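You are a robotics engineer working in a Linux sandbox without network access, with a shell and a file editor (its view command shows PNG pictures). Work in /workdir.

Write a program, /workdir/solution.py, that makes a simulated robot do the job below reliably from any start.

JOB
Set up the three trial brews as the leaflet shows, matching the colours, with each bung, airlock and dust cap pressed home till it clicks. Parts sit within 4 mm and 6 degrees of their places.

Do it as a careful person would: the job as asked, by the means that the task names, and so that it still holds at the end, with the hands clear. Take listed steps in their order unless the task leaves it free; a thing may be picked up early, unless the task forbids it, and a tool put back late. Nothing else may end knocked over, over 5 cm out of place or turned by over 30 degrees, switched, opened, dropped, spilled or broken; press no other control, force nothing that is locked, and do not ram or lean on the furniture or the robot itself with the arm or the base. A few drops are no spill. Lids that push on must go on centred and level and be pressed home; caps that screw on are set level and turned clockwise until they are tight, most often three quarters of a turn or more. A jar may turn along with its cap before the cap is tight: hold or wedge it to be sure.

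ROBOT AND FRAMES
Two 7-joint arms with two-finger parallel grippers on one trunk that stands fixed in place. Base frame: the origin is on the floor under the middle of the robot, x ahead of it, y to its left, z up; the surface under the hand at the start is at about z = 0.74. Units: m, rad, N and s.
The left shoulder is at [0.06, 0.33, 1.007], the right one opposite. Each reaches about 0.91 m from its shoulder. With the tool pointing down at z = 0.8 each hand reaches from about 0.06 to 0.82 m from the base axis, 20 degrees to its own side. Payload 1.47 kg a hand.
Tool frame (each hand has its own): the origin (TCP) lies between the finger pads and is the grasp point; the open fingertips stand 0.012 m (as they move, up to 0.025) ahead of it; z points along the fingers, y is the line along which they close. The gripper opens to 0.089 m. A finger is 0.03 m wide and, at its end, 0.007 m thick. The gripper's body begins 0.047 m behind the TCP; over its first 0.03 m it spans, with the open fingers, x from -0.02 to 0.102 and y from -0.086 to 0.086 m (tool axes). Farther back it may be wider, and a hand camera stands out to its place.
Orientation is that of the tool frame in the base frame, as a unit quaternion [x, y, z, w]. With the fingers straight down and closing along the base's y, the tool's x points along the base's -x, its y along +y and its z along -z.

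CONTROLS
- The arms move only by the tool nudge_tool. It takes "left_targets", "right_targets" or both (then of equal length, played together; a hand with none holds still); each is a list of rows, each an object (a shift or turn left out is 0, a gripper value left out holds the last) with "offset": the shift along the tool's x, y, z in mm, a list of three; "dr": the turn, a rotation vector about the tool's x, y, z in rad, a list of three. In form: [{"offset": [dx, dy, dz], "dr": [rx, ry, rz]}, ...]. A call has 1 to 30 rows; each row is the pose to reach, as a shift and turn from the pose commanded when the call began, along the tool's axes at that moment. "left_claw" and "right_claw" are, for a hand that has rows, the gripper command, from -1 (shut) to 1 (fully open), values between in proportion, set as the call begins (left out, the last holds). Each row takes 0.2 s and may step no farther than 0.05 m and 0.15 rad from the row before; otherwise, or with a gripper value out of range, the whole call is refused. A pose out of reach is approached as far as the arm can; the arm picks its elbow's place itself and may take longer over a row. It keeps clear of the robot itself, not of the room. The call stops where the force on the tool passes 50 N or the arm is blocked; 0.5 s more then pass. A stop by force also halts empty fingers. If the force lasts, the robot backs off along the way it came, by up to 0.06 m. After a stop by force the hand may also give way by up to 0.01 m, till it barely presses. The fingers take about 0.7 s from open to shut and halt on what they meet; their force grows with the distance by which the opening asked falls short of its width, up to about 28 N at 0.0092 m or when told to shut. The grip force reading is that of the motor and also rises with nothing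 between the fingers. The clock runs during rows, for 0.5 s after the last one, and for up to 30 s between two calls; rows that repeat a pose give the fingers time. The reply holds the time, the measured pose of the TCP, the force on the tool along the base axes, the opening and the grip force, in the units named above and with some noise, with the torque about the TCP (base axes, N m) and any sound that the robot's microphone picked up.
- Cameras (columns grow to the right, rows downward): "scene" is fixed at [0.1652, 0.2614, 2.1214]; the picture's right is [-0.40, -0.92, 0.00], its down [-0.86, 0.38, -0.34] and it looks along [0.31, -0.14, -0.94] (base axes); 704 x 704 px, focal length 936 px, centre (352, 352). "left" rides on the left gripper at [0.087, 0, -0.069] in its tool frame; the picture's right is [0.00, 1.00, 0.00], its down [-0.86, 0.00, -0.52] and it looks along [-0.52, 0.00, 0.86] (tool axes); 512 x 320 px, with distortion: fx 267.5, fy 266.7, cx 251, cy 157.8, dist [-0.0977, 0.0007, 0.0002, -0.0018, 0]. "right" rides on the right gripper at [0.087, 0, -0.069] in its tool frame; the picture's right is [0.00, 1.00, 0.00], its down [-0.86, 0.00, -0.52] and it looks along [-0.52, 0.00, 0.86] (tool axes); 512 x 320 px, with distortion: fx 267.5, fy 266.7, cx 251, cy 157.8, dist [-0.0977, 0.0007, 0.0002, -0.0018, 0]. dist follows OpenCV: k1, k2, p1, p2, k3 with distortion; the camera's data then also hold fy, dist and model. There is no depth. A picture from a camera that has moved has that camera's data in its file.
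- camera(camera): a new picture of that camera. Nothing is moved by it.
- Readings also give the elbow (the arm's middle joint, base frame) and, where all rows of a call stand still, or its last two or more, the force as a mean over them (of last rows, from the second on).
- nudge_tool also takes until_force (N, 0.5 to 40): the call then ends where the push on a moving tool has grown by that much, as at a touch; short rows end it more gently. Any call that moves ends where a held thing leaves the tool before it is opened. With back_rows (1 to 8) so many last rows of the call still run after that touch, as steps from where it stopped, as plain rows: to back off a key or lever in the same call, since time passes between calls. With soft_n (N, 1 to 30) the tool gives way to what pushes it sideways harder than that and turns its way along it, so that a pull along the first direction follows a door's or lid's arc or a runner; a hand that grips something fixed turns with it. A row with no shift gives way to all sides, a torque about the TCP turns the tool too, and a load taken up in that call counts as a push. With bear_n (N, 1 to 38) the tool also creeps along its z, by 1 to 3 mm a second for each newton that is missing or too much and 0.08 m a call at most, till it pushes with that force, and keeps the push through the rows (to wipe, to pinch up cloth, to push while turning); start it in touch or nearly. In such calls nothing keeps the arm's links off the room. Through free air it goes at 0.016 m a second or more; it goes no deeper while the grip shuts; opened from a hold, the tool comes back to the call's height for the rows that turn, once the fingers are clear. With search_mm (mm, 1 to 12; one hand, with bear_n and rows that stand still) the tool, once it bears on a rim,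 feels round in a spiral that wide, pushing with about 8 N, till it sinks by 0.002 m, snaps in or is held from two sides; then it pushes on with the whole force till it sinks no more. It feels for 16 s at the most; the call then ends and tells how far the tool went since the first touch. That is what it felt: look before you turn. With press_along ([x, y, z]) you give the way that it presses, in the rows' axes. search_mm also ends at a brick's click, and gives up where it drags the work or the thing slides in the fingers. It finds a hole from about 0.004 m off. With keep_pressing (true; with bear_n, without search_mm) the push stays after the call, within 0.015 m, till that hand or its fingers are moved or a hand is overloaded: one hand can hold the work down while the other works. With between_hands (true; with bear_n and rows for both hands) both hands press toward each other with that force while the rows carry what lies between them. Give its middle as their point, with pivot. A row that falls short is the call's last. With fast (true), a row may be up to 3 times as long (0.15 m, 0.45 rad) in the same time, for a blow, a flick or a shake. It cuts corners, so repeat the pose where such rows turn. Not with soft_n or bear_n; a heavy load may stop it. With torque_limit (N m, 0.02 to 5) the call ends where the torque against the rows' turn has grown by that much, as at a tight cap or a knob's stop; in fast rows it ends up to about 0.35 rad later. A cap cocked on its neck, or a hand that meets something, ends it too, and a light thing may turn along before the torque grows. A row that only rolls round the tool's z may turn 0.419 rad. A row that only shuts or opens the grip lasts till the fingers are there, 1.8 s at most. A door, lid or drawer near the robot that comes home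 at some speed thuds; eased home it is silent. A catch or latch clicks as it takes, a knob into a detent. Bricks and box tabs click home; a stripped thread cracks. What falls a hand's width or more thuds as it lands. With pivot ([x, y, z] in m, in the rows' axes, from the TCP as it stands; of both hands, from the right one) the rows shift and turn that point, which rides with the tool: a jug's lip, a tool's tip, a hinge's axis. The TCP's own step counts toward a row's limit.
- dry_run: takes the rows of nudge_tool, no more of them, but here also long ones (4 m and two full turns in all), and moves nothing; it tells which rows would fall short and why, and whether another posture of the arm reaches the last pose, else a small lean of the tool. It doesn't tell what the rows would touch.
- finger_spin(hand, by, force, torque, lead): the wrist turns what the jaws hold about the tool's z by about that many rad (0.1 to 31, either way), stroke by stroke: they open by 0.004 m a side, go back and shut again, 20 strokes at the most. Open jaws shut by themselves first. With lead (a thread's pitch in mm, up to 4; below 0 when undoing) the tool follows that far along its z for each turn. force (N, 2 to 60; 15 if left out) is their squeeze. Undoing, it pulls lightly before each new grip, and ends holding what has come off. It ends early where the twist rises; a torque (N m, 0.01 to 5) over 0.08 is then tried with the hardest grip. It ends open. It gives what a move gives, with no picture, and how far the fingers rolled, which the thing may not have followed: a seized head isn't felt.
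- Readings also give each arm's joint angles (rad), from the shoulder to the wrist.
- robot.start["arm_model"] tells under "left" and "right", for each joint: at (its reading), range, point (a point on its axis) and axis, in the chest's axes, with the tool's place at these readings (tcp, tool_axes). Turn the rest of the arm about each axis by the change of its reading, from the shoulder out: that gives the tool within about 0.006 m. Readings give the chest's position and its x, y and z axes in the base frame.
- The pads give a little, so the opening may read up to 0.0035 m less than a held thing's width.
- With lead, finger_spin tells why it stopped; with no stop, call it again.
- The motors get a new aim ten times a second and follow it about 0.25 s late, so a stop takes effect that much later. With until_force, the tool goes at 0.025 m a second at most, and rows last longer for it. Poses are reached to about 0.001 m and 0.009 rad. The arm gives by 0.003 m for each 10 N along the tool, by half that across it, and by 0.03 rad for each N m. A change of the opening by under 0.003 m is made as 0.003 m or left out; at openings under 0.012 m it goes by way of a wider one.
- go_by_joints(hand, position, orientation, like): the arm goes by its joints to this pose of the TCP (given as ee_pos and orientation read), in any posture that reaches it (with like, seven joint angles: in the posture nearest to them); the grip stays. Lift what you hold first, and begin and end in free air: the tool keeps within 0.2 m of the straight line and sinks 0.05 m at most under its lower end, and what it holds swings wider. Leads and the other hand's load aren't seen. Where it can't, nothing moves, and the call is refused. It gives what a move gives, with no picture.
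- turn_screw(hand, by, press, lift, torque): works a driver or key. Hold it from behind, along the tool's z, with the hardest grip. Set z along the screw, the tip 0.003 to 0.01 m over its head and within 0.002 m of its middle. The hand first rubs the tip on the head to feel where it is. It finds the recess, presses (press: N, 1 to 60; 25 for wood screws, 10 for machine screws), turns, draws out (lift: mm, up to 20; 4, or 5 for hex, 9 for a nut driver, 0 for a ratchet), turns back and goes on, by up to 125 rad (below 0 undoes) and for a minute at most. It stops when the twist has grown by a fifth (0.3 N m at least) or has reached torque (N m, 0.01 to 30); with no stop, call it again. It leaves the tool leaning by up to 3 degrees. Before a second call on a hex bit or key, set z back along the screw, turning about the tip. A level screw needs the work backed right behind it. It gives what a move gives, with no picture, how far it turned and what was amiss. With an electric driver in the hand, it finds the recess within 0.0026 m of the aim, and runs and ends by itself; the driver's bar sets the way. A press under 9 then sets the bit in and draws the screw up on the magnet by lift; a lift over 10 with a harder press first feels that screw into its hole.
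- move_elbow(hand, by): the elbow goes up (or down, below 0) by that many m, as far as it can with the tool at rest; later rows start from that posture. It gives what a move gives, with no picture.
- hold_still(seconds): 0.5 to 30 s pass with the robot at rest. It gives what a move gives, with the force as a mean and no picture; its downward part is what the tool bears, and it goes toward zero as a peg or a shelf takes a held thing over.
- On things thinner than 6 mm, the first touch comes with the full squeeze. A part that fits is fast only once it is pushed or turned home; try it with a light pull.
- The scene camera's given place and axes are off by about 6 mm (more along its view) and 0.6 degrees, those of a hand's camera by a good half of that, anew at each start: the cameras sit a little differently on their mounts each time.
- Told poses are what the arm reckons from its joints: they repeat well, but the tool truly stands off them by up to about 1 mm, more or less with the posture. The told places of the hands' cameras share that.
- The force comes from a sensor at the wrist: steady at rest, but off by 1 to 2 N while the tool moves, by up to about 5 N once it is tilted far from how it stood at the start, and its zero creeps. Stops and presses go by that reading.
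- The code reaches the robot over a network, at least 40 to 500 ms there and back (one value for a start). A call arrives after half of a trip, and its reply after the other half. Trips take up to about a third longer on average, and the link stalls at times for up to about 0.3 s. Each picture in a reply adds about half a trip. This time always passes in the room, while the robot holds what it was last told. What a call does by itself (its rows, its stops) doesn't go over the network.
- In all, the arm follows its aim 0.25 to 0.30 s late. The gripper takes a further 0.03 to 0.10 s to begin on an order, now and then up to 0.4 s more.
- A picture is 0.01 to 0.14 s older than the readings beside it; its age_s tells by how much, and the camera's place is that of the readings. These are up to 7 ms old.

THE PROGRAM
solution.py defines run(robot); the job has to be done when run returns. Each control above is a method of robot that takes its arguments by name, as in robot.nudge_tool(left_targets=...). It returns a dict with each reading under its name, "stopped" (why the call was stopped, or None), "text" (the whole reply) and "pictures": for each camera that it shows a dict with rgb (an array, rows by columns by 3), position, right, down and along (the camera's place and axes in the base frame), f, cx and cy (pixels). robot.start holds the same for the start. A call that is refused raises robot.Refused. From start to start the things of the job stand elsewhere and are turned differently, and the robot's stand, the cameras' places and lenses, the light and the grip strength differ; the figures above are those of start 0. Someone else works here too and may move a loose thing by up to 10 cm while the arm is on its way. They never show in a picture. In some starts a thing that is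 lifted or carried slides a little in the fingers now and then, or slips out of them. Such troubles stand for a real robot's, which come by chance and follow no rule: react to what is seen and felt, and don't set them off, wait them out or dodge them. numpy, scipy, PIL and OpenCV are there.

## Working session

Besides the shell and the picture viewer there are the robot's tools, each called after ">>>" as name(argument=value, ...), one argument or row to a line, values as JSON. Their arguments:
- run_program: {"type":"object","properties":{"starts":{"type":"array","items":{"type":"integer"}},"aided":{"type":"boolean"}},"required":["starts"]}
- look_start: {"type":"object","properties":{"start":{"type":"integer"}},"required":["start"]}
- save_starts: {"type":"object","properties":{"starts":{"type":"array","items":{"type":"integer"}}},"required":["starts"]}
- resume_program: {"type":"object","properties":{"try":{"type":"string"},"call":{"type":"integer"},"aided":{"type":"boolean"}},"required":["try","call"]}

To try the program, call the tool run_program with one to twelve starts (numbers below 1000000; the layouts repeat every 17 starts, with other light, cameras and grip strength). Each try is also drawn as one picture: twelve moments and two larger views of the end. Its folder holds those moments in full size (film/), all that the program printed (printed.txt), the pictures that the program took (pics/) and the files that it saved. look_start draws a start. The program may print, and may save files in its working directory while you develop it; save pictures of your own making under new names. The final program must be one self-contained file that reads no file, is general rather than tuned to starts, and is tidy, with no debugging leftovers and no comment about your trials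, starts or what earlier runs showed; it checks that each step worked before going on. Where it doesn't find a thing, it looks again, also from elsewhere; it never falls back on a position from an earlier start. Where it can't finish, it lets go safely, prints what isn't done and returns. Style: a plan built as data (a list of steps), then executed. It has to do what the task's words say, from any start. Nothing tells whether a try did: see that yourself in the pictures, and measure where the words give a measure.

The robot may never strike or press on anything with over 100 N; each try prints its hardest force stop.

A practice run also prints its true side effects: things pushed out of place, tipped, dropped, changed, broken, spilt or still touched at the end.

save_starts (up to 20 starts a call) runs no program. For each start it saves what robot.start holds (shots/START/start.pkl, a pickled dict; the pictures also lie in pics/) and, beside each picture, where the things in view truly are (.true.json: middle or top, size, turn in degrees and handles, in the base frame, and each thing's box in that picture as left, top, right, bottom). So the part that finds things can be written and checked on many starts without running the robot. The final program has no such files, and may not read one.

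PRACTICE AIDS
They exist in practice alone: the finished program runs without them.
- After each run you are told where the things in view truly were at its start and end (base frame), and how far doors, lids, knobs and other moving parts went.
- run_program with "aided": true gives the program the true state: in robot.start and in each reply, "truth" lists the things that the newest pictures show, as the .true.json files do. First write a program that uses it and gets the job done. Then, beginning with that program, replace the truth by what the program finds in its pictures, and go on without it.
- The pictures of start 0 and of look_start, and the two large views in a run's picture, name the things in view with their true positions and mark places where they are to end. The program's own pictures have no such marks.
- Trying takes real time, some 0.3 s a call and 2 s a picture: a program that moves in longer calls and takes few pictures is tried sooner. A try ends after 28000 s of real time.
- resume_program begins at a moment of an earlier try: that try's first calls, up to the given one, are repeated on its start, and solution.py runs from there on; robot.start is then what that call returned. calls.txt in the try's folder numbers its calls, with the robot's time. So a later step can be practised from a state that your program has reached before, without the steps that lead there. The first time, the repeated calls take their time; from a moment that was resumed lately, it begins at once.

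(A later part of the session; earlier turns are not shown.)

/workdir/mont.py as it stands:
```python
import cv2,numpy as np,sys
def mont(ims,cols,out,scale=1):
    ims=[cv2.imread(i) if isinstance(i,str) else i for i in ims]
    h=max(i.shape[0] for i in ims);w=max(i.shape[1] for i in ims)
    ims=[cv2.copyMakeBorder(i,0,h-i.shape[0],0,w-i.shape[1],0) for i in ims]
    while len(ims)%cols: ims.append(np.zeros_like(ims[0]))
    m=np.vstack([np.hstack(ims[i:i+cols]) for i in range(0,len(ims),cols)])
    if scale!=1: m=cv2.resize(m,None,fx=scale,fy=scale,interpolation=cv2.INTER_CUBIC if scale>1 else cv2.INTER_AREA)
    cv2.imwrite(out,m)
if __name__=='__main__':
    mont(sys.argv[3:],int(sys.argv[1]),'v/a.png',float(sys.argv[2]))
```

```bash
cd /workdir; cut -c1-220 runs/047_start210/log.txt | head -70
```

```text
   0   477 survey 
  81   566  = solve 12 views [[-0.9, 1.7, -0.7, -2.7, 4.0, -3.6], [1.0, 2.4, -3.0, 0.5, 8.8, -2.1]]
  81   566 = survey missing [] cam [[-0.9, 1.7, -0.7, -2.7, 4.0, -3.6], [1.0, 2.4, -3.0, 0.5, 8.8, -2.1]]
  81   566 press blue bung
  81   566  = reach_top ['l fam(0.0,) c0.1(h0.0) lean0 az0 op22', 'l fam(0.262,) c0.9(h0.8) lean15 az15 op22', 'l fam(0.524,) c1.5(h1.3) lean30 az0 op22']
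  95   603  = fit_brew NOT SEEN
  95   603  = fit_brew NOT SEEN
 112   621  = fit_brew NOT SEEN
 112   621  = fit_brew NOT SEEN
 112   621  TROUBLE in examine : the place of the blue bung is not seen
 112   621 recover 
 112   621 survey 
 195   721 = survey missing [] cam [[-0.9, 1.7, -0.7, -2.7, 4.0, -3.6], [1.0, 2.4, -3.0, 0.5, 8.8, -2.1]]
 195   721 press blue bung
 195   721  = reach_top ['l fam(0.0,) c0.1(h0.0) lean0 az0 op22', 'l fam(0.262,) c0.9(h0.8) lean15 az15 op22', 'l fam(0.524,) c1.4(h1.3) lean30 az0 op22']
 209   756  = fit_brew NOT SEEN
 209   756  = fit_brew NOT SEEN
 222   769  = fit_brew NOT SEEN
 222   769  = fit_brew NOT SEEN
 222   769  TROUBLE in examine : the place of the blue bung is not seen
 222   769 recover 
 222   769 survey 
 313   875 = survey missing [] cam [[-0.9, 1.7, -0.7, -2.7, 4.0, -3.6], [1.0, 2.4, -3.0, 0.5, 8.8, -2.1]]
 313   875 press blue bung
 313   875  = reach_top ['l fam(0.0,) c0.1(h0.0) lean0 az0 op22', 'l fam(0.262,) c1.0(h0.8) lean15 az45 op22', 'l fam(0.524,) c1.5(h1.3) lean30 az0 op22']
 328   914  = fit_brew NOT SEEN
 328   914  = fit_brew NOT SEEN
 345   933  = fit_brew NOT SEEN
 345   933  = fit_brew NOT SEEN
 345   933  TROUBLE in examine : the place of the blue bung is not seen
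 345   933 recover 
 345   933 survey 
 417  1014 = survey missing [] cam [[-0.9, 1.7, -0.7, -2.7, 4.0, -3.6], [1.0, 2.4, -3.0, 0.5, 8.8, -2.1]]
 417  1014 press blue bung
 417  1014  = reach_top ['l fam(0.0,) c0.1(h0.0) lean0 az0 op22', 'l fam(0.262,) c0.9(h0.8) lean15 az15 op22', 'l fam(0.524,) c1.5(h1.3) lean30 az0 op22']
 431  1048  = fit_brew NOT SEEN
 431  1048  = fit_brew NOT SEEN
 447  1064  = fit_brew NOT SEEN
 447  1064  = fit_brew NOT SEEN
 447  1064  TROUBLE in examine : the place of the blue bung is not seen
 447  1064 recover 
 447  1064 survey 
 541  1173 = survey missing [] cam [[-0.9, 1.7, -0.7, -2.7, 4.0, -3.6], [1.0, 2.4, -3.0, 0.5, 8.8, -2.1]]
 541  1173 press blue bung
 541  1173  = reach_top ['l fam(0.0,) c0.1(h0.0) lean0 az0 op22', 'l fam(0.262,) c0.9(h0.8) lean15 az30 op22', 'l fam(0.524,) c1.5(h1.3) lean30 az0 op22']
 556  1207  = fit_brew NOT SEEN
 556  1207  = fit_brew NOT SEEN
 572  1226  = fit_brew NOT SEEN
 572  1226  = fit_brew NOT SEEN
 572  1226  TROUBLE in examine : the place of the blue bung is not seen
 572  1226 recover 
 572  1226 survey 
 663  1331 = survey missing [] cam [[-0.9, 1.7, -0.7, -2.7, 4.0, -3.6], [1.0, 2.4, -3.0, 0.5, 8.8, -2.1]]
 663  1331 press blue bung
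 663  1331  = reach_top ['l fam(0.0,) c0.1(h0.0) lean0 az0 op22', 'l fam(0.262,) c0.9(h0.8) lean15 az60 op22', 'l fam(0.524,) c1.5(h1.3) lean30 az60 op22']
 678  1364  = fit_brew NOT SEEN
 678  1364  = fit_brew NOT SEEN
 694  1383  = fit_brew NOT SEEN
 694  1383  = fit_brew NOT SEEN
 694  1383  TROUBLE in examine : the place of the blue bung is not seen
 694  1383 recover 
 694  1383 survey 
 779  1482 = survey missing [] cam [[-0.9, 1.7, -0.7, -2.7, 4.0, -3.6], [1.0, 2.4, -3.0, 0.5, 8.8, -2.1]]
 779  1482 press blue bung
 779  1482  = reach_top ['l fam(0.0,) c0.1(h0.0) lean0 az0 op22', 'l fam(0.262,) c1.0(h0.8) lean15 az60 op22', 'l fam(0.524,) c1.5(h1.3) lean30 az75 op22']
 794  1518  = fit_brew NOT SEEN
 794  1518  = fit_brew NOT SEEN
 811  1535  = fit_brew NOT SEEN
 811  1535  = fit_brew NOT SEEN
 811  1535  TROUBLE in examine : the place of the blue bung is not seen
```

View /workdir/runs/047_start210/film.png

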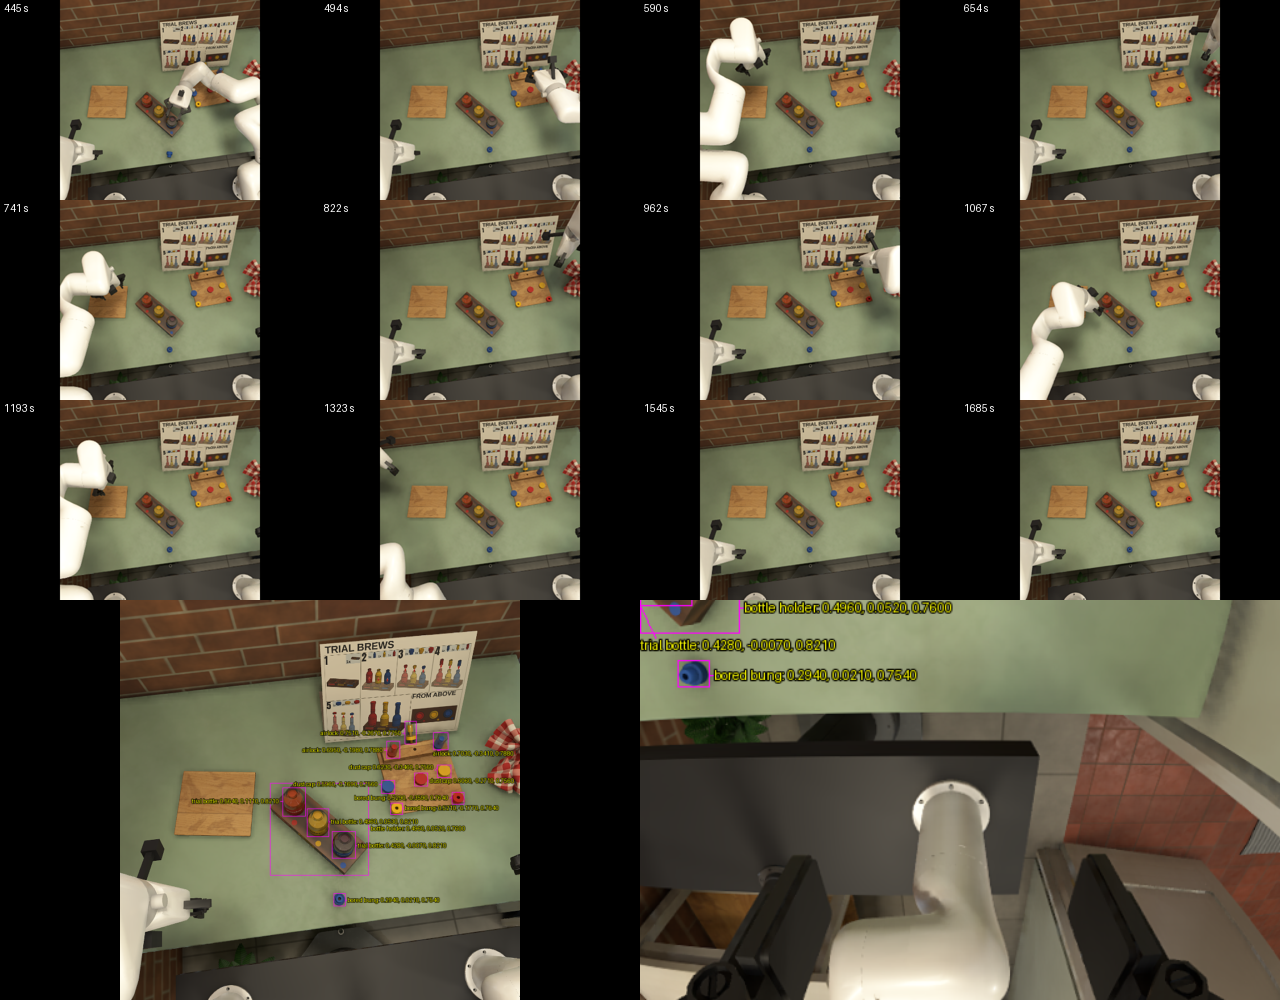

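View /workdir/runs/038_start210/film.png

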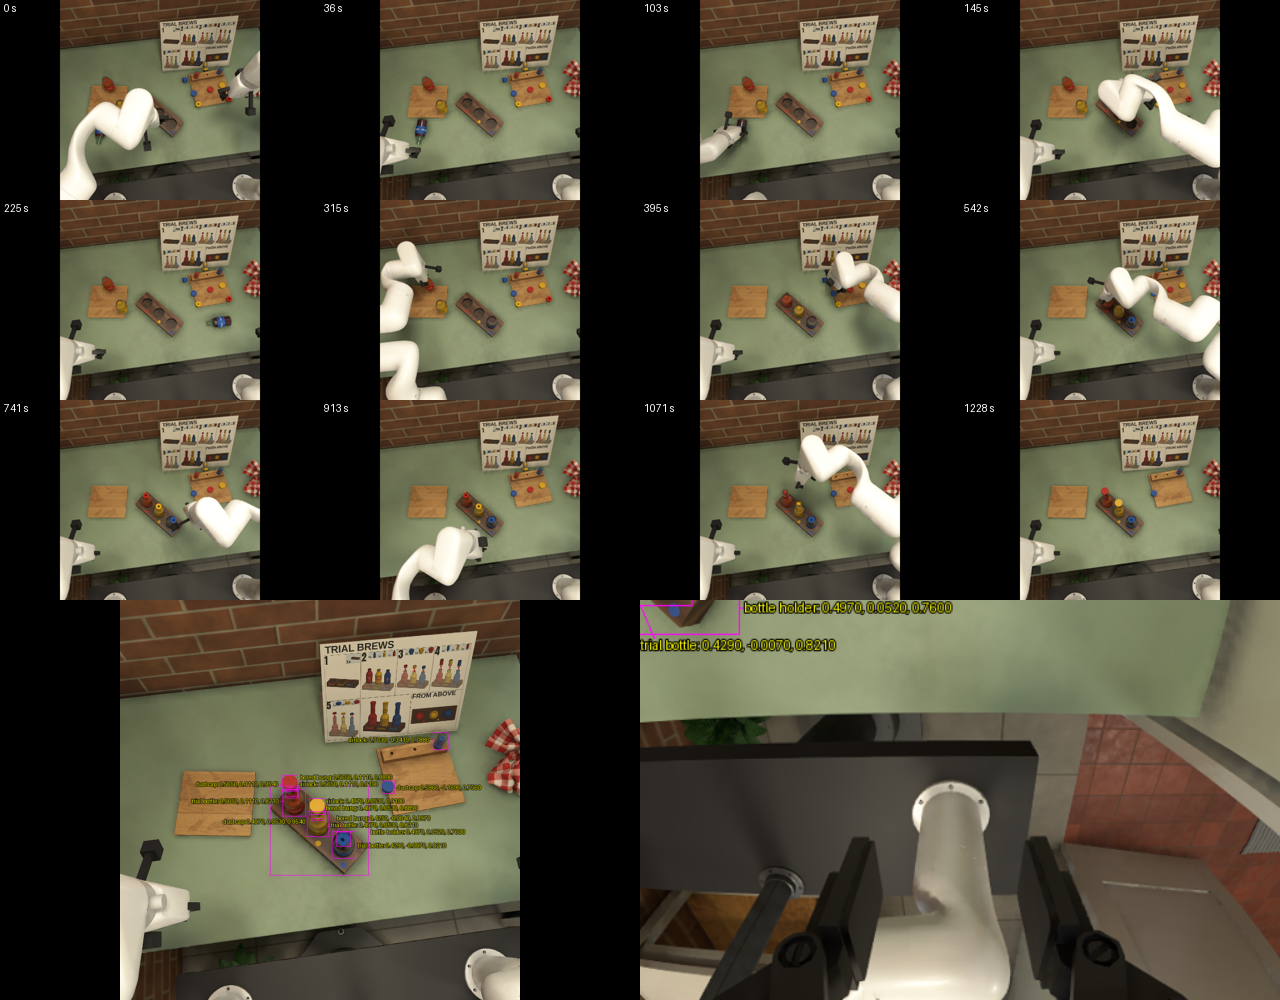

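```bash
cd /workdir && ls runs/038_start210 runs/047_start210; ls runs/047_start210/pics | grep png | sed -n 12,24p; cat ld.py; cat seq.py; cat dev_traces.py | head -80
```

```text
runs/038_start210:
calls.txt
film
film.png
pics
printed.txt
solution.py

runs/047_start210:
calls.log
calls.txt
film
film.png
log.txt
pics
printed.txt
rec.pkl
solution.py
1088_right.png
1098_right.png
1103_right.png
1108_right.png
1116_right.png
1128_left.png
1137_left.png
1145_left.png
1153_left.png
1161_left.png
1166_left.png
1170_left.png
1176_left.png
import glob,pickle,time
from mont import mont
exec(compile('\n\n'.join(open(f).read() for f in sorted(glob.glob('src/*.py'))),'src','exec'))
np.set_printoptions(suppress=True, linewidth=200, precision=3)
def cams_of(ds):
    out=[]
    for d in ds:
        c=Camera.__new__(Camera);c.__dict__.update(d);out.append(c)
    return out
def fat(s,cams):
    v=View.__new__(View);v.camera,v.raw,v.told,v.on_tool,v.gap=cams[s[0]],*s[1:];v.settle();v.paint();return v
def grey(m): return cv2.cvtColor(np.uint8(m),cv2.COLOR_GRAY2BGR)
# python3 seq.py run n0 n1 cols scale : montage of pictures whose file number is n0..n1
import sys,glob,cv2
from mont import mont
num=lambda f:int(f.split('/')[-1].split('_')[0])
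ims=[]
for f in sorted(glob.glob(f'runs/{sys.argv[1]}/pics/*.png'),key=num):
    if int(sys.argv[2])<=num(f)<=int(sys.argv[3]):
        im=cv2.imread(f);cv2.putText(im,f.split('/')[-1][:-4],(5,22),0,0.8,(255,255,255),2);ims.append(im)
mont(ims,int(sys.argv[4]),'v/a.png',float(sys.argv[5]))
trace(Job, "survey", lambda s: setattr(Dev, "job", s) or "", lambda s, r: f"missing {[(k.name, c) for k, c in s.scene.missing()]} cam {[mm(a.camera.error) for a in s.arms]}")
trace(Job, "place", lambda s, k, c: f"{c} {k.name}")
trace(Job, "press", lambda s, k, c: f"{c} {k.name}")
trace(Job, "make_room", lambda s, p: f"{p}")
trace(Job, "prepare", None, lambda s, r, *a, **k: versus(r[0]) + f" cred {credibility(s.scene.of(r[1], r[0]), r[0]):.2f} {'DETOUR' if r[2].rests is not None else ''} {r[2].cost:.1f} {describe(r[2].pick)}")
trace(Job, "take", None, lambda s, r, p, v, reach: f"gap {reach.arm.gap:.4f} in hand {mm(reach.arm.held.middle)} {reach.arm.held.axis}")
trace(Job, "look_past", None, lambda s, r, arm: arm.held and versus(arm.held.moved(r.tool), True) + f" in hand {mm(arm.held.middle)} {arm.held.axis} gap {arm.gap}")
trace(Job, "check", lambda s, k, c: c)
trace(Job, "replan", None, lambda s, r, *a: describe(r))
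trace(Job, "examine", None, lambda s, r, *a: versus(r) if r else "NOT THERE")
trace(Scene, "fit_brew", None, lambda s, r, v, c: r and versus(Part.standing(BOTTLE, c.colour, r.foot, r.axis)) + f" cred {credibility(s.of(v, r), r):.2f}" or "NOT SEEN")
trace(Job, "probe", None, lambda s, r, arm, seated, k: f"{1000 * r:.1f} off {mm(arm.tool[:3, 3] - seated[:3, 3])[:2]} F {arm.read('force')}")
trace(Job, "push", None, lambda s, r, arm, seated, f: f"off {mm(arm.tool[:3, 3] - seated[:3, 3])} F {arm.read('force')} clicked {r}")
trace(Job, "shift", lambda s, k, c: f"{c} {k.name}")
trace(Job, "straighten", lambda s, p: versus(p))
trace(Job, "set_aside", lambda s, *a: "")
trace(Job, "recover", lambda s, *a: "" if isinstance(sys.exc_info()[1], Trouble) else "CRASH " + traceback.format_exc())
trace(Job, "insert"); trace(Job, "fit")
trace(Arm, "travel")
trace(Calibration, "solve", None, lambda s, r: f"{len(s.features)} views {[mm(c.error) for c in s.cameras]}")
PLAN[:] = [replace(step, action=getattr(Job, step.action.__name__)) for step in PLAN]
trace(Job, "draw_out", lambda s, p: versus(p))
trace(Job, "reach_top", None, lambda s, r, *a: [describe(x) for x in r[:3]])
```

```bash
cd /workdir && cat replay.py dev_tail.py; cat src/e_fit.py
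```

```text
# usage: exec(open('replay.py').read()); job=replay('runs/014_start10', stop, own=True)  -> runs till call number `stop`, namespace G
import pickle,glob,sys,time,cv2,numpy as np,io,contextlib
from mont import mont
class Stop(BaseException): pass
def records(d):
    f=open(d+'/rec.pkl','rb');out=[]
    while True:
        try: out.append(pickle.load(f))
        except Exception: return out
class Replayer:
    class Refused(Exception): pass
    def __init__(s,d,stop):
        s.d,s.stop,s.n,s.i=d,stop,0,0;s.rec=records(d);s.start=s.fill(s.rec[0][2]);s.files=sorted(glob.glob(d+'/pics/*.png'),key=lambda f:int(f.split('/')[-1].split('_')[0]))[3:]
    def fill(s,r):
        for h,p in r['pictures'].items(): p['rgb']=cv2.imread(f'{s.d}/pics/000_{h}.png' if s.i==0 else s.files.pop(0))[...,::-1].copy()
        return r
    def __getattr__(s,name):
        def call(**kw):
            s.i+=1
            if s.n>=s.stop or s.i>=len(s.rec): raise Stop()
            nm,k,r=s.rec[s.i]
            if nm!=name: print('DIVERGED at',s.n,nm,name);raise Stop()
            if isinstance(r,str): raise s.Refused(r)
            s.n+=1;return s.fill(r)
        return call
def replay(d,stop=10**9,own=True,quiet=True,patch=None):
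    G=globals()
    if own: exec(compile(open(d+'/solution.py').read(),d+'/solution.py','exec'),G)
    else: exec(compile(open('solution.py').read(),'solution.py','exec'),G)
    if patch: patch()
    try:
        with contextlib.redirect_stdout(io.StringIO()) if quiet else contextlib.nullcontext(): G['run'](Replayer(d,stop),record=False)
    except Stop as e:
        G['FRAMES']={};tb=e.__traceback__
        while tb: G['FRAMES'][tb.tb_frame.f_code.co_name]=dict(tb.tb_frame.f_locals);tb=tb.tb_next
    Dev.out=sys.stdout
    return Dev.job
src=open('data.py').read();exec(src[src.index('def overlay'):src.index('def close0')]);exec(src[src.index('def eov'):])


# ---- dev only
import time, pickle, sys, traceback, os, functools
np.set_printoptions(suppress=True, linewidth=200, precision=3)
TRUE_NAME = {"bottle": "trial bottle", "bung": "bored bung", "airlock": "airlock", "dust cap": "dust cap"}
class Dev:
    out = None; depth = 0; truth = {}; clock = 0; job = None; n = 0; fresh = []; pics = 0
def log(*a):
    print(f"{Dev.n:4d} {Dev.clock:5.0f} " + " " * Dev.depth + " ".join(str(x) for x in a), file=Dev.out, flush=True)
def mm(v): return np.round(1000 * np.asarray(v), 1).tolist()
def versus(part, fresh=False):
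    s = f"{part} at {np.round(part.middle, 3).tolist()} lean {np.degrees(part.lean):.1f} az {np.degrees(np.arctan2(part.axis[1], part.axis[0])):.0f}"
    ts = [t for t in (Dev.fresh if fresh else [t for ts in Dev.truth.values() for t in ts]) if t["name"] == TRUE_NAME.get(part.kind.name)]
    if ts:
        t = min(ts, key=lambda t: norm(part.middle - t["centre"]))
        s += f" | ERR {mm(part.middle - t['centre'])} tilt {t['tilt']}"
    return s
def describe(r):
    if r is None: return None
    T = r.tool
    fam = tuple(x if isinstance(x, (str, int)) else round(float(x), 3) for x in r.hold.family)
    return f"{r.arm.hand[0]} fam{fam} c{r.cost:.1f}(h{r.hold.cost:.1f}) lean{np.degrees(angle_between(T[:3,2],-UP)):.0f} az{np.degrees(np.arctan2(T[1,2],T[0,2])):.0f} op{r.opening*1000:.0f}"
class Proxy:
    def __init__(s, robot, record=True):
        s.robot, s.start, s.Refused = robot, robot.start, robot.Refused
        s.rec = open("rec.pkl", "wb") if record else None
        s.calls = open("calls.log" if record else os.devnull, "w")
        s.keep(("start", {}, robot.start))
    def keep(s, item):
        name, kw, r = item
        if isinstance(r, dict):
            Dev.clock = r.get("clock", Dev.clock)
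            if r.get("truth"):
                Dev.fresh = r["truth"]
                for t in r["truth"]:
                    old = [o for o in Dev.truth.get(t["name"], []) if norm(np.array(o["centre"]) - t["centre"]) > 0.012]
                    Dev.truth[t["name"]] = old + [t]
            r = dict(r, pictures={h: {k: v for k, v in p.items() if k != "rgb"} for h, p in (r.get("pictures") or {}).items()})
        if s.rec: pickle.dump((name, kw, r), s.rec); s.rec.flush()
    def __getattr__(s, name):
        def call(**kw):
            try:
                r = getattr(s.robot, name)(**kw)
            except s.Refused as e:
                s.keep((name, kw, str(e))); print("REFUSED", name, e, file=s.calls); raise
            Dev.n += 1
            s.keep((name, kw, r))
            h = kw.get("hand") or ("left" if "left_targets" in kw else "right")
            if name not in ("camera", "hold_still"):
                rows = kw.get(h + "_targets")
                brief = {k: v for k, v in kw.items() if k not in ("hand", "like", "orientation", "position", h + "_targets", "press_along")}
                line = f"{name} {h} {len(rows) if rows else ''} {np.round(rows[-1]['offset'], 1).tolist() if rows else ''} {brief} -> {r[h + '_ee_pos']} F{r[h + '_force']} M{r[h + '_ft_torque']} gap {r[h + '_finger_gap']} {r['stopped'] or ''} {r.get('heard') or ''}"
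                print(Dev.n, Dev.clock, line, file=s.calls, flush=True)
                if r.get("heard") or (r["stopped"] and "until_force" not in kw): log("!", r["stopped"] or "", r.get("heard") or "")
            return r
        return call
def trace(cls, name, before=None, after=None):
    inner = getattr(cls, name, None)
    if inner is None: return
    @functools.wraps(inner)
    def outer(self, *a, **k):
        if before: log(name, before(self, *a, **k)); Dev.depth += 1
        try:
            r = inner(self, *a, **k)
        except Trouble as e:
            if not getattr(e, "logged", 0): log("TROUBLE in", name, ":", e); e.logged = 1
            raise
        finally:
            if before: Dev.depth -= 1
        if after:
            text = after(self, r, *a, **k)
            if text: log("=", name, text)
        return r
    setattr(cls, name, outer)
exec(DEV_TRACES)
real_run = run
def run(robot, record=True):
    Dev.out = open("log.txt", "w") if record else sys.stdout
    t0 = time.process_time()
    try:
        real_run(Proxy(robot, record))
    except Exception:
        log("CRASH", traceback.format_exc()); print("CRASH", traceback.format_exc()[-300:])
        if not record: raise
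    import resource
    log("END cpu", round(time.process_time() - t0), "MB", resource.getrusage(resource.RUSAGE_SELF).ru_maxrss // 1024)
# ----------------------------------------------------------------------------------------------
# Fitting round parts to pictures. A freedom has a row for each way that a part may be off:
# a likely shift of its middle and of its axis.
# ----------------------------------------------------------------------------------------------
LOOSE = np.diag([0.02, 0.02, 0.02, 0.5, 0.5, 0.5])
UNTURNED, SLIDING = LOOSE[:3], LOOSE[:2]


def displaced(part, freedom, amounts):
    change = amounts @ freedom
    return part.middle + change[..., :3], unit(part.axis + change[..., 3:])


def outline_distance(eyes, rays, feet, axes, cylinders):
    """How far rays pass outside the outline of a round part (below 0: inside), for each of many poses."""
    feet, axes = np.atleast_2d(feet), np.atleast_2d(axes)
    moments = np.cross(eyes, rays)
    cosine = axes @ rays.T
    sine = np.sqrt(np.maximum(1 - cosine ** 2, 1e-8))
    across = np.abs(axes @ moments.T - np.cross(axes, feet) @ rays.T) / sine
    foot_on_rays = np.cross(rays, moments)
    along = (axes @ foot_on_rays.T - np.sum(axes * feet, 1)[:, None] + cosine * (feet @ rays.T)) / sine
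    nearest = np.inf
    for low, high, radius in cylinders:
        beyond = np.abs(along - (low + high) / 2 * sine) - (high - low) / 2 * sine
        thin = np.maximum(radius * np.abs(cosine), 1e-4)
        u, v = np.maximum(beyond, 1e-7) / thin, across / radius
        size = np.sqrt(u * u + v * v)
        rim = size * (size - 1) / np.sqrt((u / thin) ** 2 + (v / radius) ** 2)
        end = np.where(beyond > 0, rim, beyond - thin * np.sqrt(np.maximum(1 - v * v, 0)))
        nearest = np.minimum(nearest, np.maximum(end, across - radius))
    return nearest


def window(view, point, radius):
    """The rows and columns of a view round a point."""
    middle = view.project(point)
    half = 1.25 * radius * view.camera.focal[0] / max((point - view.eye) @ view.frame[:3, 2], 0.04)
    low = np.clip(middle - half, 0, view.camera.shape[::-1]).astype(int)
    high = np.clip(middle + half + 1, 0, view.camera.shape[::-1]).astype(int)
    return slice(low[1], high[1]), slice(low[0], high[0])


def drawn(view, part, cylinders):
    """A window round a part, and the distance of its pixels from the outline of some of its cylinders."""
    where = window(view, part.middle, part.kind.size + 0.008)
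    rays = view.camera.sights[where] @ view.frame[:3, :3].T
    distance = outline_distance(view.eye, rays.reshape(-1, 3), part.foot, part.axis, cylinders)
    return where, distance.reshape(rays.shape[:2])


def likeness(views, part):
    """From 0 to 1: how well a part's colour fills its outline and stops there. Some views may be blocked."""
    scores = []
    for view in views:
        where, distance = drawn(view, part, part.kind.painted)
        seen, colour, inside = view.open[where], view.maps[part.shade][where] / 255, distance < 0
        if np.sum(seen * inside) > 0.4 * inside.sum():
            around = np.sum(seen * colour * ~inside * (distance < 0.005))
            scores.append(np.sum(seen * inside * colour) / (np.sum(seen * inside) + around))
    return np.mean(sorted(scores)[len(scores) // 4:]) if scores else 0.0


def outline_edges(view, part, search):
    """Rays through the colour's edges that lie within some distance of the part's outline."""
    where, distance = drawn(view, part, part.kind.painted)
    if min(distance.shape) < 3:
        return np.zeros((0, 3))
    slope = np.stack(np.gradient(distance)[::-1], -1)
    steep = np.maximum(norm(slope), 1e-9)
    on = (np.abs(distance) < 0.5 * steep) & (steep < 2 * np.median(steep))
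    if not on.any():
        return np.zeros((0, 3))
    normals = unit(slope[on])
    pixels = np.argwhere(on)[:, ::-1] + (where[1].start, where[0].start) - normals * (distance / steep)[on, None]
    span = np.clip(search * view.camera.focal[0] / norm(part.middle - view.eye), 2.0, 16.0)
    steps = np.arange(-round(span) - 3, round(span) + 3.1, 0.5)
    lines = pixels[:, None] + steps[:, None] * normals[:, None]
    colour = sample(view.map(part.shade), lines)
    fall = -ndimage.gaussian_filter1d(colour, 2.0, axis=1, order=1, mode="nearest")
    fall *= ndimage.minimum_filter1d(sample(view.open, lines), 7, axis=1) > 0.9
    rows, peak = np.arange(len(lines)), (fall * np.exp(-0.5 * (steps / span) ** 2))[:, 5:-5].argmax(1) + 5
    found = (colour[rows, peak - 5] - colour[rows, peak + 5] > 0.4) & (fall[rows, peak] > 0.04)
    change = norm(ndimage.gaussian_filter1d(sample(np.sqrt(view.raw, dtype=np.float32), lines), 1.2, axis=1, order=1, mode="nearest"))
    near = peak[:, None] + np.arange(-4, 5)
    weight = (change[rows[:, None], near] * np.sqrt(np.maximum(fall[rows[:, None], near], 0))) ** 3 + 1e-18
    offset = np.sum(weight * steps[near], 1) / weight.sum(1)
    edges = (pixels + offset[:, None] * normals)[found]
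    return view.rays(edges) if len(edges) else np.zeros((0, 3))


def fit_outline(views, part, freedom=LOOSE, search=0.005):
    """Moves a part onto the edges of its colour."""
    amounts, probes = np.zeros(len(freedom)), 1e-3 * np.eye(len(freedom) + 1, len(freedom), -1)
    for reach in (search, search * 0.6, 0.002, 0.001):
        now = Part(part.kind, part.colour, *displaced(part, freedom, amounts))
        edges = [outline_edges(view, now, reach) for view in views]
        if sum(map(len, edges)) < 12:
            break
        rays = np.concatenate(edges)
        eyes = np.concatenate([np.tile(view.eye, (len(found), 1)) for view, found in zip(views, edges)])
        noise = 0.0001 + 0.002 * norm(eyes - now.middle)
        steepest = 2 * (norm(freedom[:, :3]) + part.kind.size * norm(freedom[:, 3:])) / noise[:, None]
        for _ in range(4):
            middles, axes = displaced(part, freedom, amounts + probes)
            miss = outline_distance(eyes, rays, middles - axes * part.kind.height / 2, axes, part.kind.painted) / noise
            slopes = np.clip((miss[1:] - miss[0]).T / 1e-3, -steepest, steepest)
            weight = 0.1 / (1 + (miss[0] / np.maximum(1.2, 0.5 * reach / noise)) ** 2) ** 2
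            amounts = amounts - np.linalg.solve(slopes.T @ (weight[:, None] * slopes) + np.eye(len(freedom)),
                                                slopes.T @ (weight * miss[0]) + amounts)
    return Part(part.kind, part.colour, *displaced(part, freedom, amounts))


def edges_of(view, part):
    """Points on the rims and sides of a part that a view shows, with their pixels and their normals in the picture."""
    eye = apply(np.linalg.inv(part.frame), view.eye)
    spacing, points, ways = 0.012 * norm(view.eye - part.middle), [], []
    for height, radius in part.kind.rims:
        angles = circle(int(7 * radius / spacing) + 4)
        points.append(heading(angles) * radius + UP * height)
        ways.append(heading(angles + np.pi / 2))
    for (low, high, radius), side in itertools.product(part.kind.walls, (-1, 1)):
        angle = np.arctan2(eye[1], eye[0]) + side * np.arccos(min(radius / norm(eye[:2]), 1))
        heights = np.linspace(low, high, int((high - low) * norm(unit(eye)[:2]) / spacing) + 2)[1:-1]
        points.append(heading(angle) * radius + UP * heights[:, None])
        ways.append(np.tile(UP, (len(heights), 1)))
    points, ways = np.concatenate(points), np.concatenate(ways)
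    sights = points[:, None] + unit(eye - points)[:, None] * np.arange(0.002, 0.07, 0.002)[:, None]
    shown = distance_to(part.kind.painted, sights[..., 2], norm(sights[..., :2])).min(1) > -0.0004
    points, ways = apply(part.frame, points[shown]), ways[shown] @ part.frame[:3, :3].T
    pixels = view.project(points)
    normals = unit(view.project(points + 1e-4 * ways) - pixels)[:, ::-1] * (1, -1)
    seen = sample(view.open, pixels) > 0.9
    return points[seen], pixels[seen], normals[seen]


def edge_profiles(views, part, freedom, steps):
    """How edge-like the pictures are at some steps across a part's edges, and how far these move with each freedom."""
    profiles, slopes = [], []
    for view in views:
        points, pixels, normals = edges_of(view, part)
        moves = freedom[:, None, :3] + np.cross(np.cross(part.axis, freedom[:, 3:])[:, None], points - part.middle)
        slopes.append(np.sum((view.project(points + 0.01 * moves) - pixels) * normals, -1) / 0.01)
        lines, (x, y) = pixels[:, None] + steps[:, None] * normals[:, None], normals.T
        across = np.einsum("nsk,kn->ns", sample(view.edges, lines), np.array([x * x, 2 * x * y, y * y]) / 10000)
        profiles.append(across * sample(view.open, lines))
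    return np.concatenate(profiles).astype(np.float32), np.concatenate(slopes, 1).astype(np.float32)


def edge_support(views, part):
    """From 0 to 1: how much better a part's edges lie on edges of any colour than lines a little beside them."""
    profiles, _ = edge_profiles(views, part, SLIDING, np.array([0.0, -5, -3, 3, 5]))
    return np.sum(profiles[:, 0] - profiles[:, 1:].mean(1)) / max(len(profiles), 30)


def fit_edges(views, part, freedom, stickiness=0.006):
    """Moves a part onto edges of any colour; it stays where it is unless that fits clearly worse."""
    random, amounts = np.random.default_rng(0), np.zeros(len(freedom))
    for spreads in ((1.0, 0.3, 0.15), (0.2, 0.1, 0.05), (0.04, 0.02, 0.01, 0.005)):
        now = Part(part.kind, part.colour, *displaced(part, freedom, amounts))
        spacing = 0.5 if spreads[0] == 1 else 0.2
        profiles, slopes = edge_profiles(views, now, freedom, spacing * np.arange(-60, 61))
        profiles[:, (0, -1)] = 0
        best, starts = np.zeros((1, len(freedom))), 121 * np.arange(len(profiles))
        for spread in spreads:
            count = 40 * 3 ** min(len(freedom), 4) if spread == 1 else 300
            tried = np.vstack([best, best[np.arange(count) % len(best)] + spread * random.normal(size=(count, len(freedom)))
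                               * np.linspace(0.3, 1.3, count)[:, None]])
            places = np.clip(np.float32(tried / spacing) @ slopes + np.float32(60.5), 0, 120).astype(np.int32)
            support = profiles.ravel()[places + starts].sum(1) / max(len(profiles), 30)
            best = tried[np.argsort(stickiness * np.log1p(norm((amounts + tried) / 0.2) ** 2) - support)[:10]]
        amounts = amounts + best[0]
    return Part(part.kind, part.colour, *displaced(part, freedom, amounts))


def fit_in_hand(view, held):
    """A part in the jaws as a view shows it, in the tool frame. Unless it has clearly slid, it is only trimmed.

    A cap that merely seems a little larger or smaller has not slid; highlights mislead on a bottle held by its neck."""
    part, jaws = held.moved(view.tool), view.tool[:3, 1]
    if part.kind == BUNG:
        squash = np.eye(3) + (min(view.gap / 0.0305, 1) - 1) * np.outer(jaws, jaws)
        view = copy.copy(view)
        view.eye = part.middle + np.linalg.solve(squash, view.eye - part.middle)
        view.frame = pose(squash @ view.frame[:3, :3], view.eye)
    sight, lever = unit(part.middle - view.eye), part.middle - apply(view.tool, 0.012 * UP)
    ways = np.array([np.r_[np.cross(jaws, sight), 0, 0, 0], np.r_[jaws, 0, 0, 0],
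                     np.r_[np.cross(jaws, lever), np.cross(jaws, part.axis)], np.r_[sight, 0, 0, 0]])
    trimmed = fit_edges([view], part, ways[:3] * np.array([[0.0015], [0.0005], [0.02]]))
    slid = fit_edges([view], part, ways * np.array([[0.006], [0.0005], [0.15], [0.005]]), 0.003)
    resized = fit_edges([view], trimmed, ways * np.array([[0.0007], [0.0005], [0.01], [0.002]])) if part.kind == CAP else trimmed
    clearly = 0.08 if part.kind != BOTTLE else 0.12 if view.gap > BOTTLE.radius * 1.5 else 0.22
    best = slid if edge_support([view], slid) > edge_support([view], resized) + clearly else trimmed
    return best.moved(np.linalg.inv(view.tool))
```

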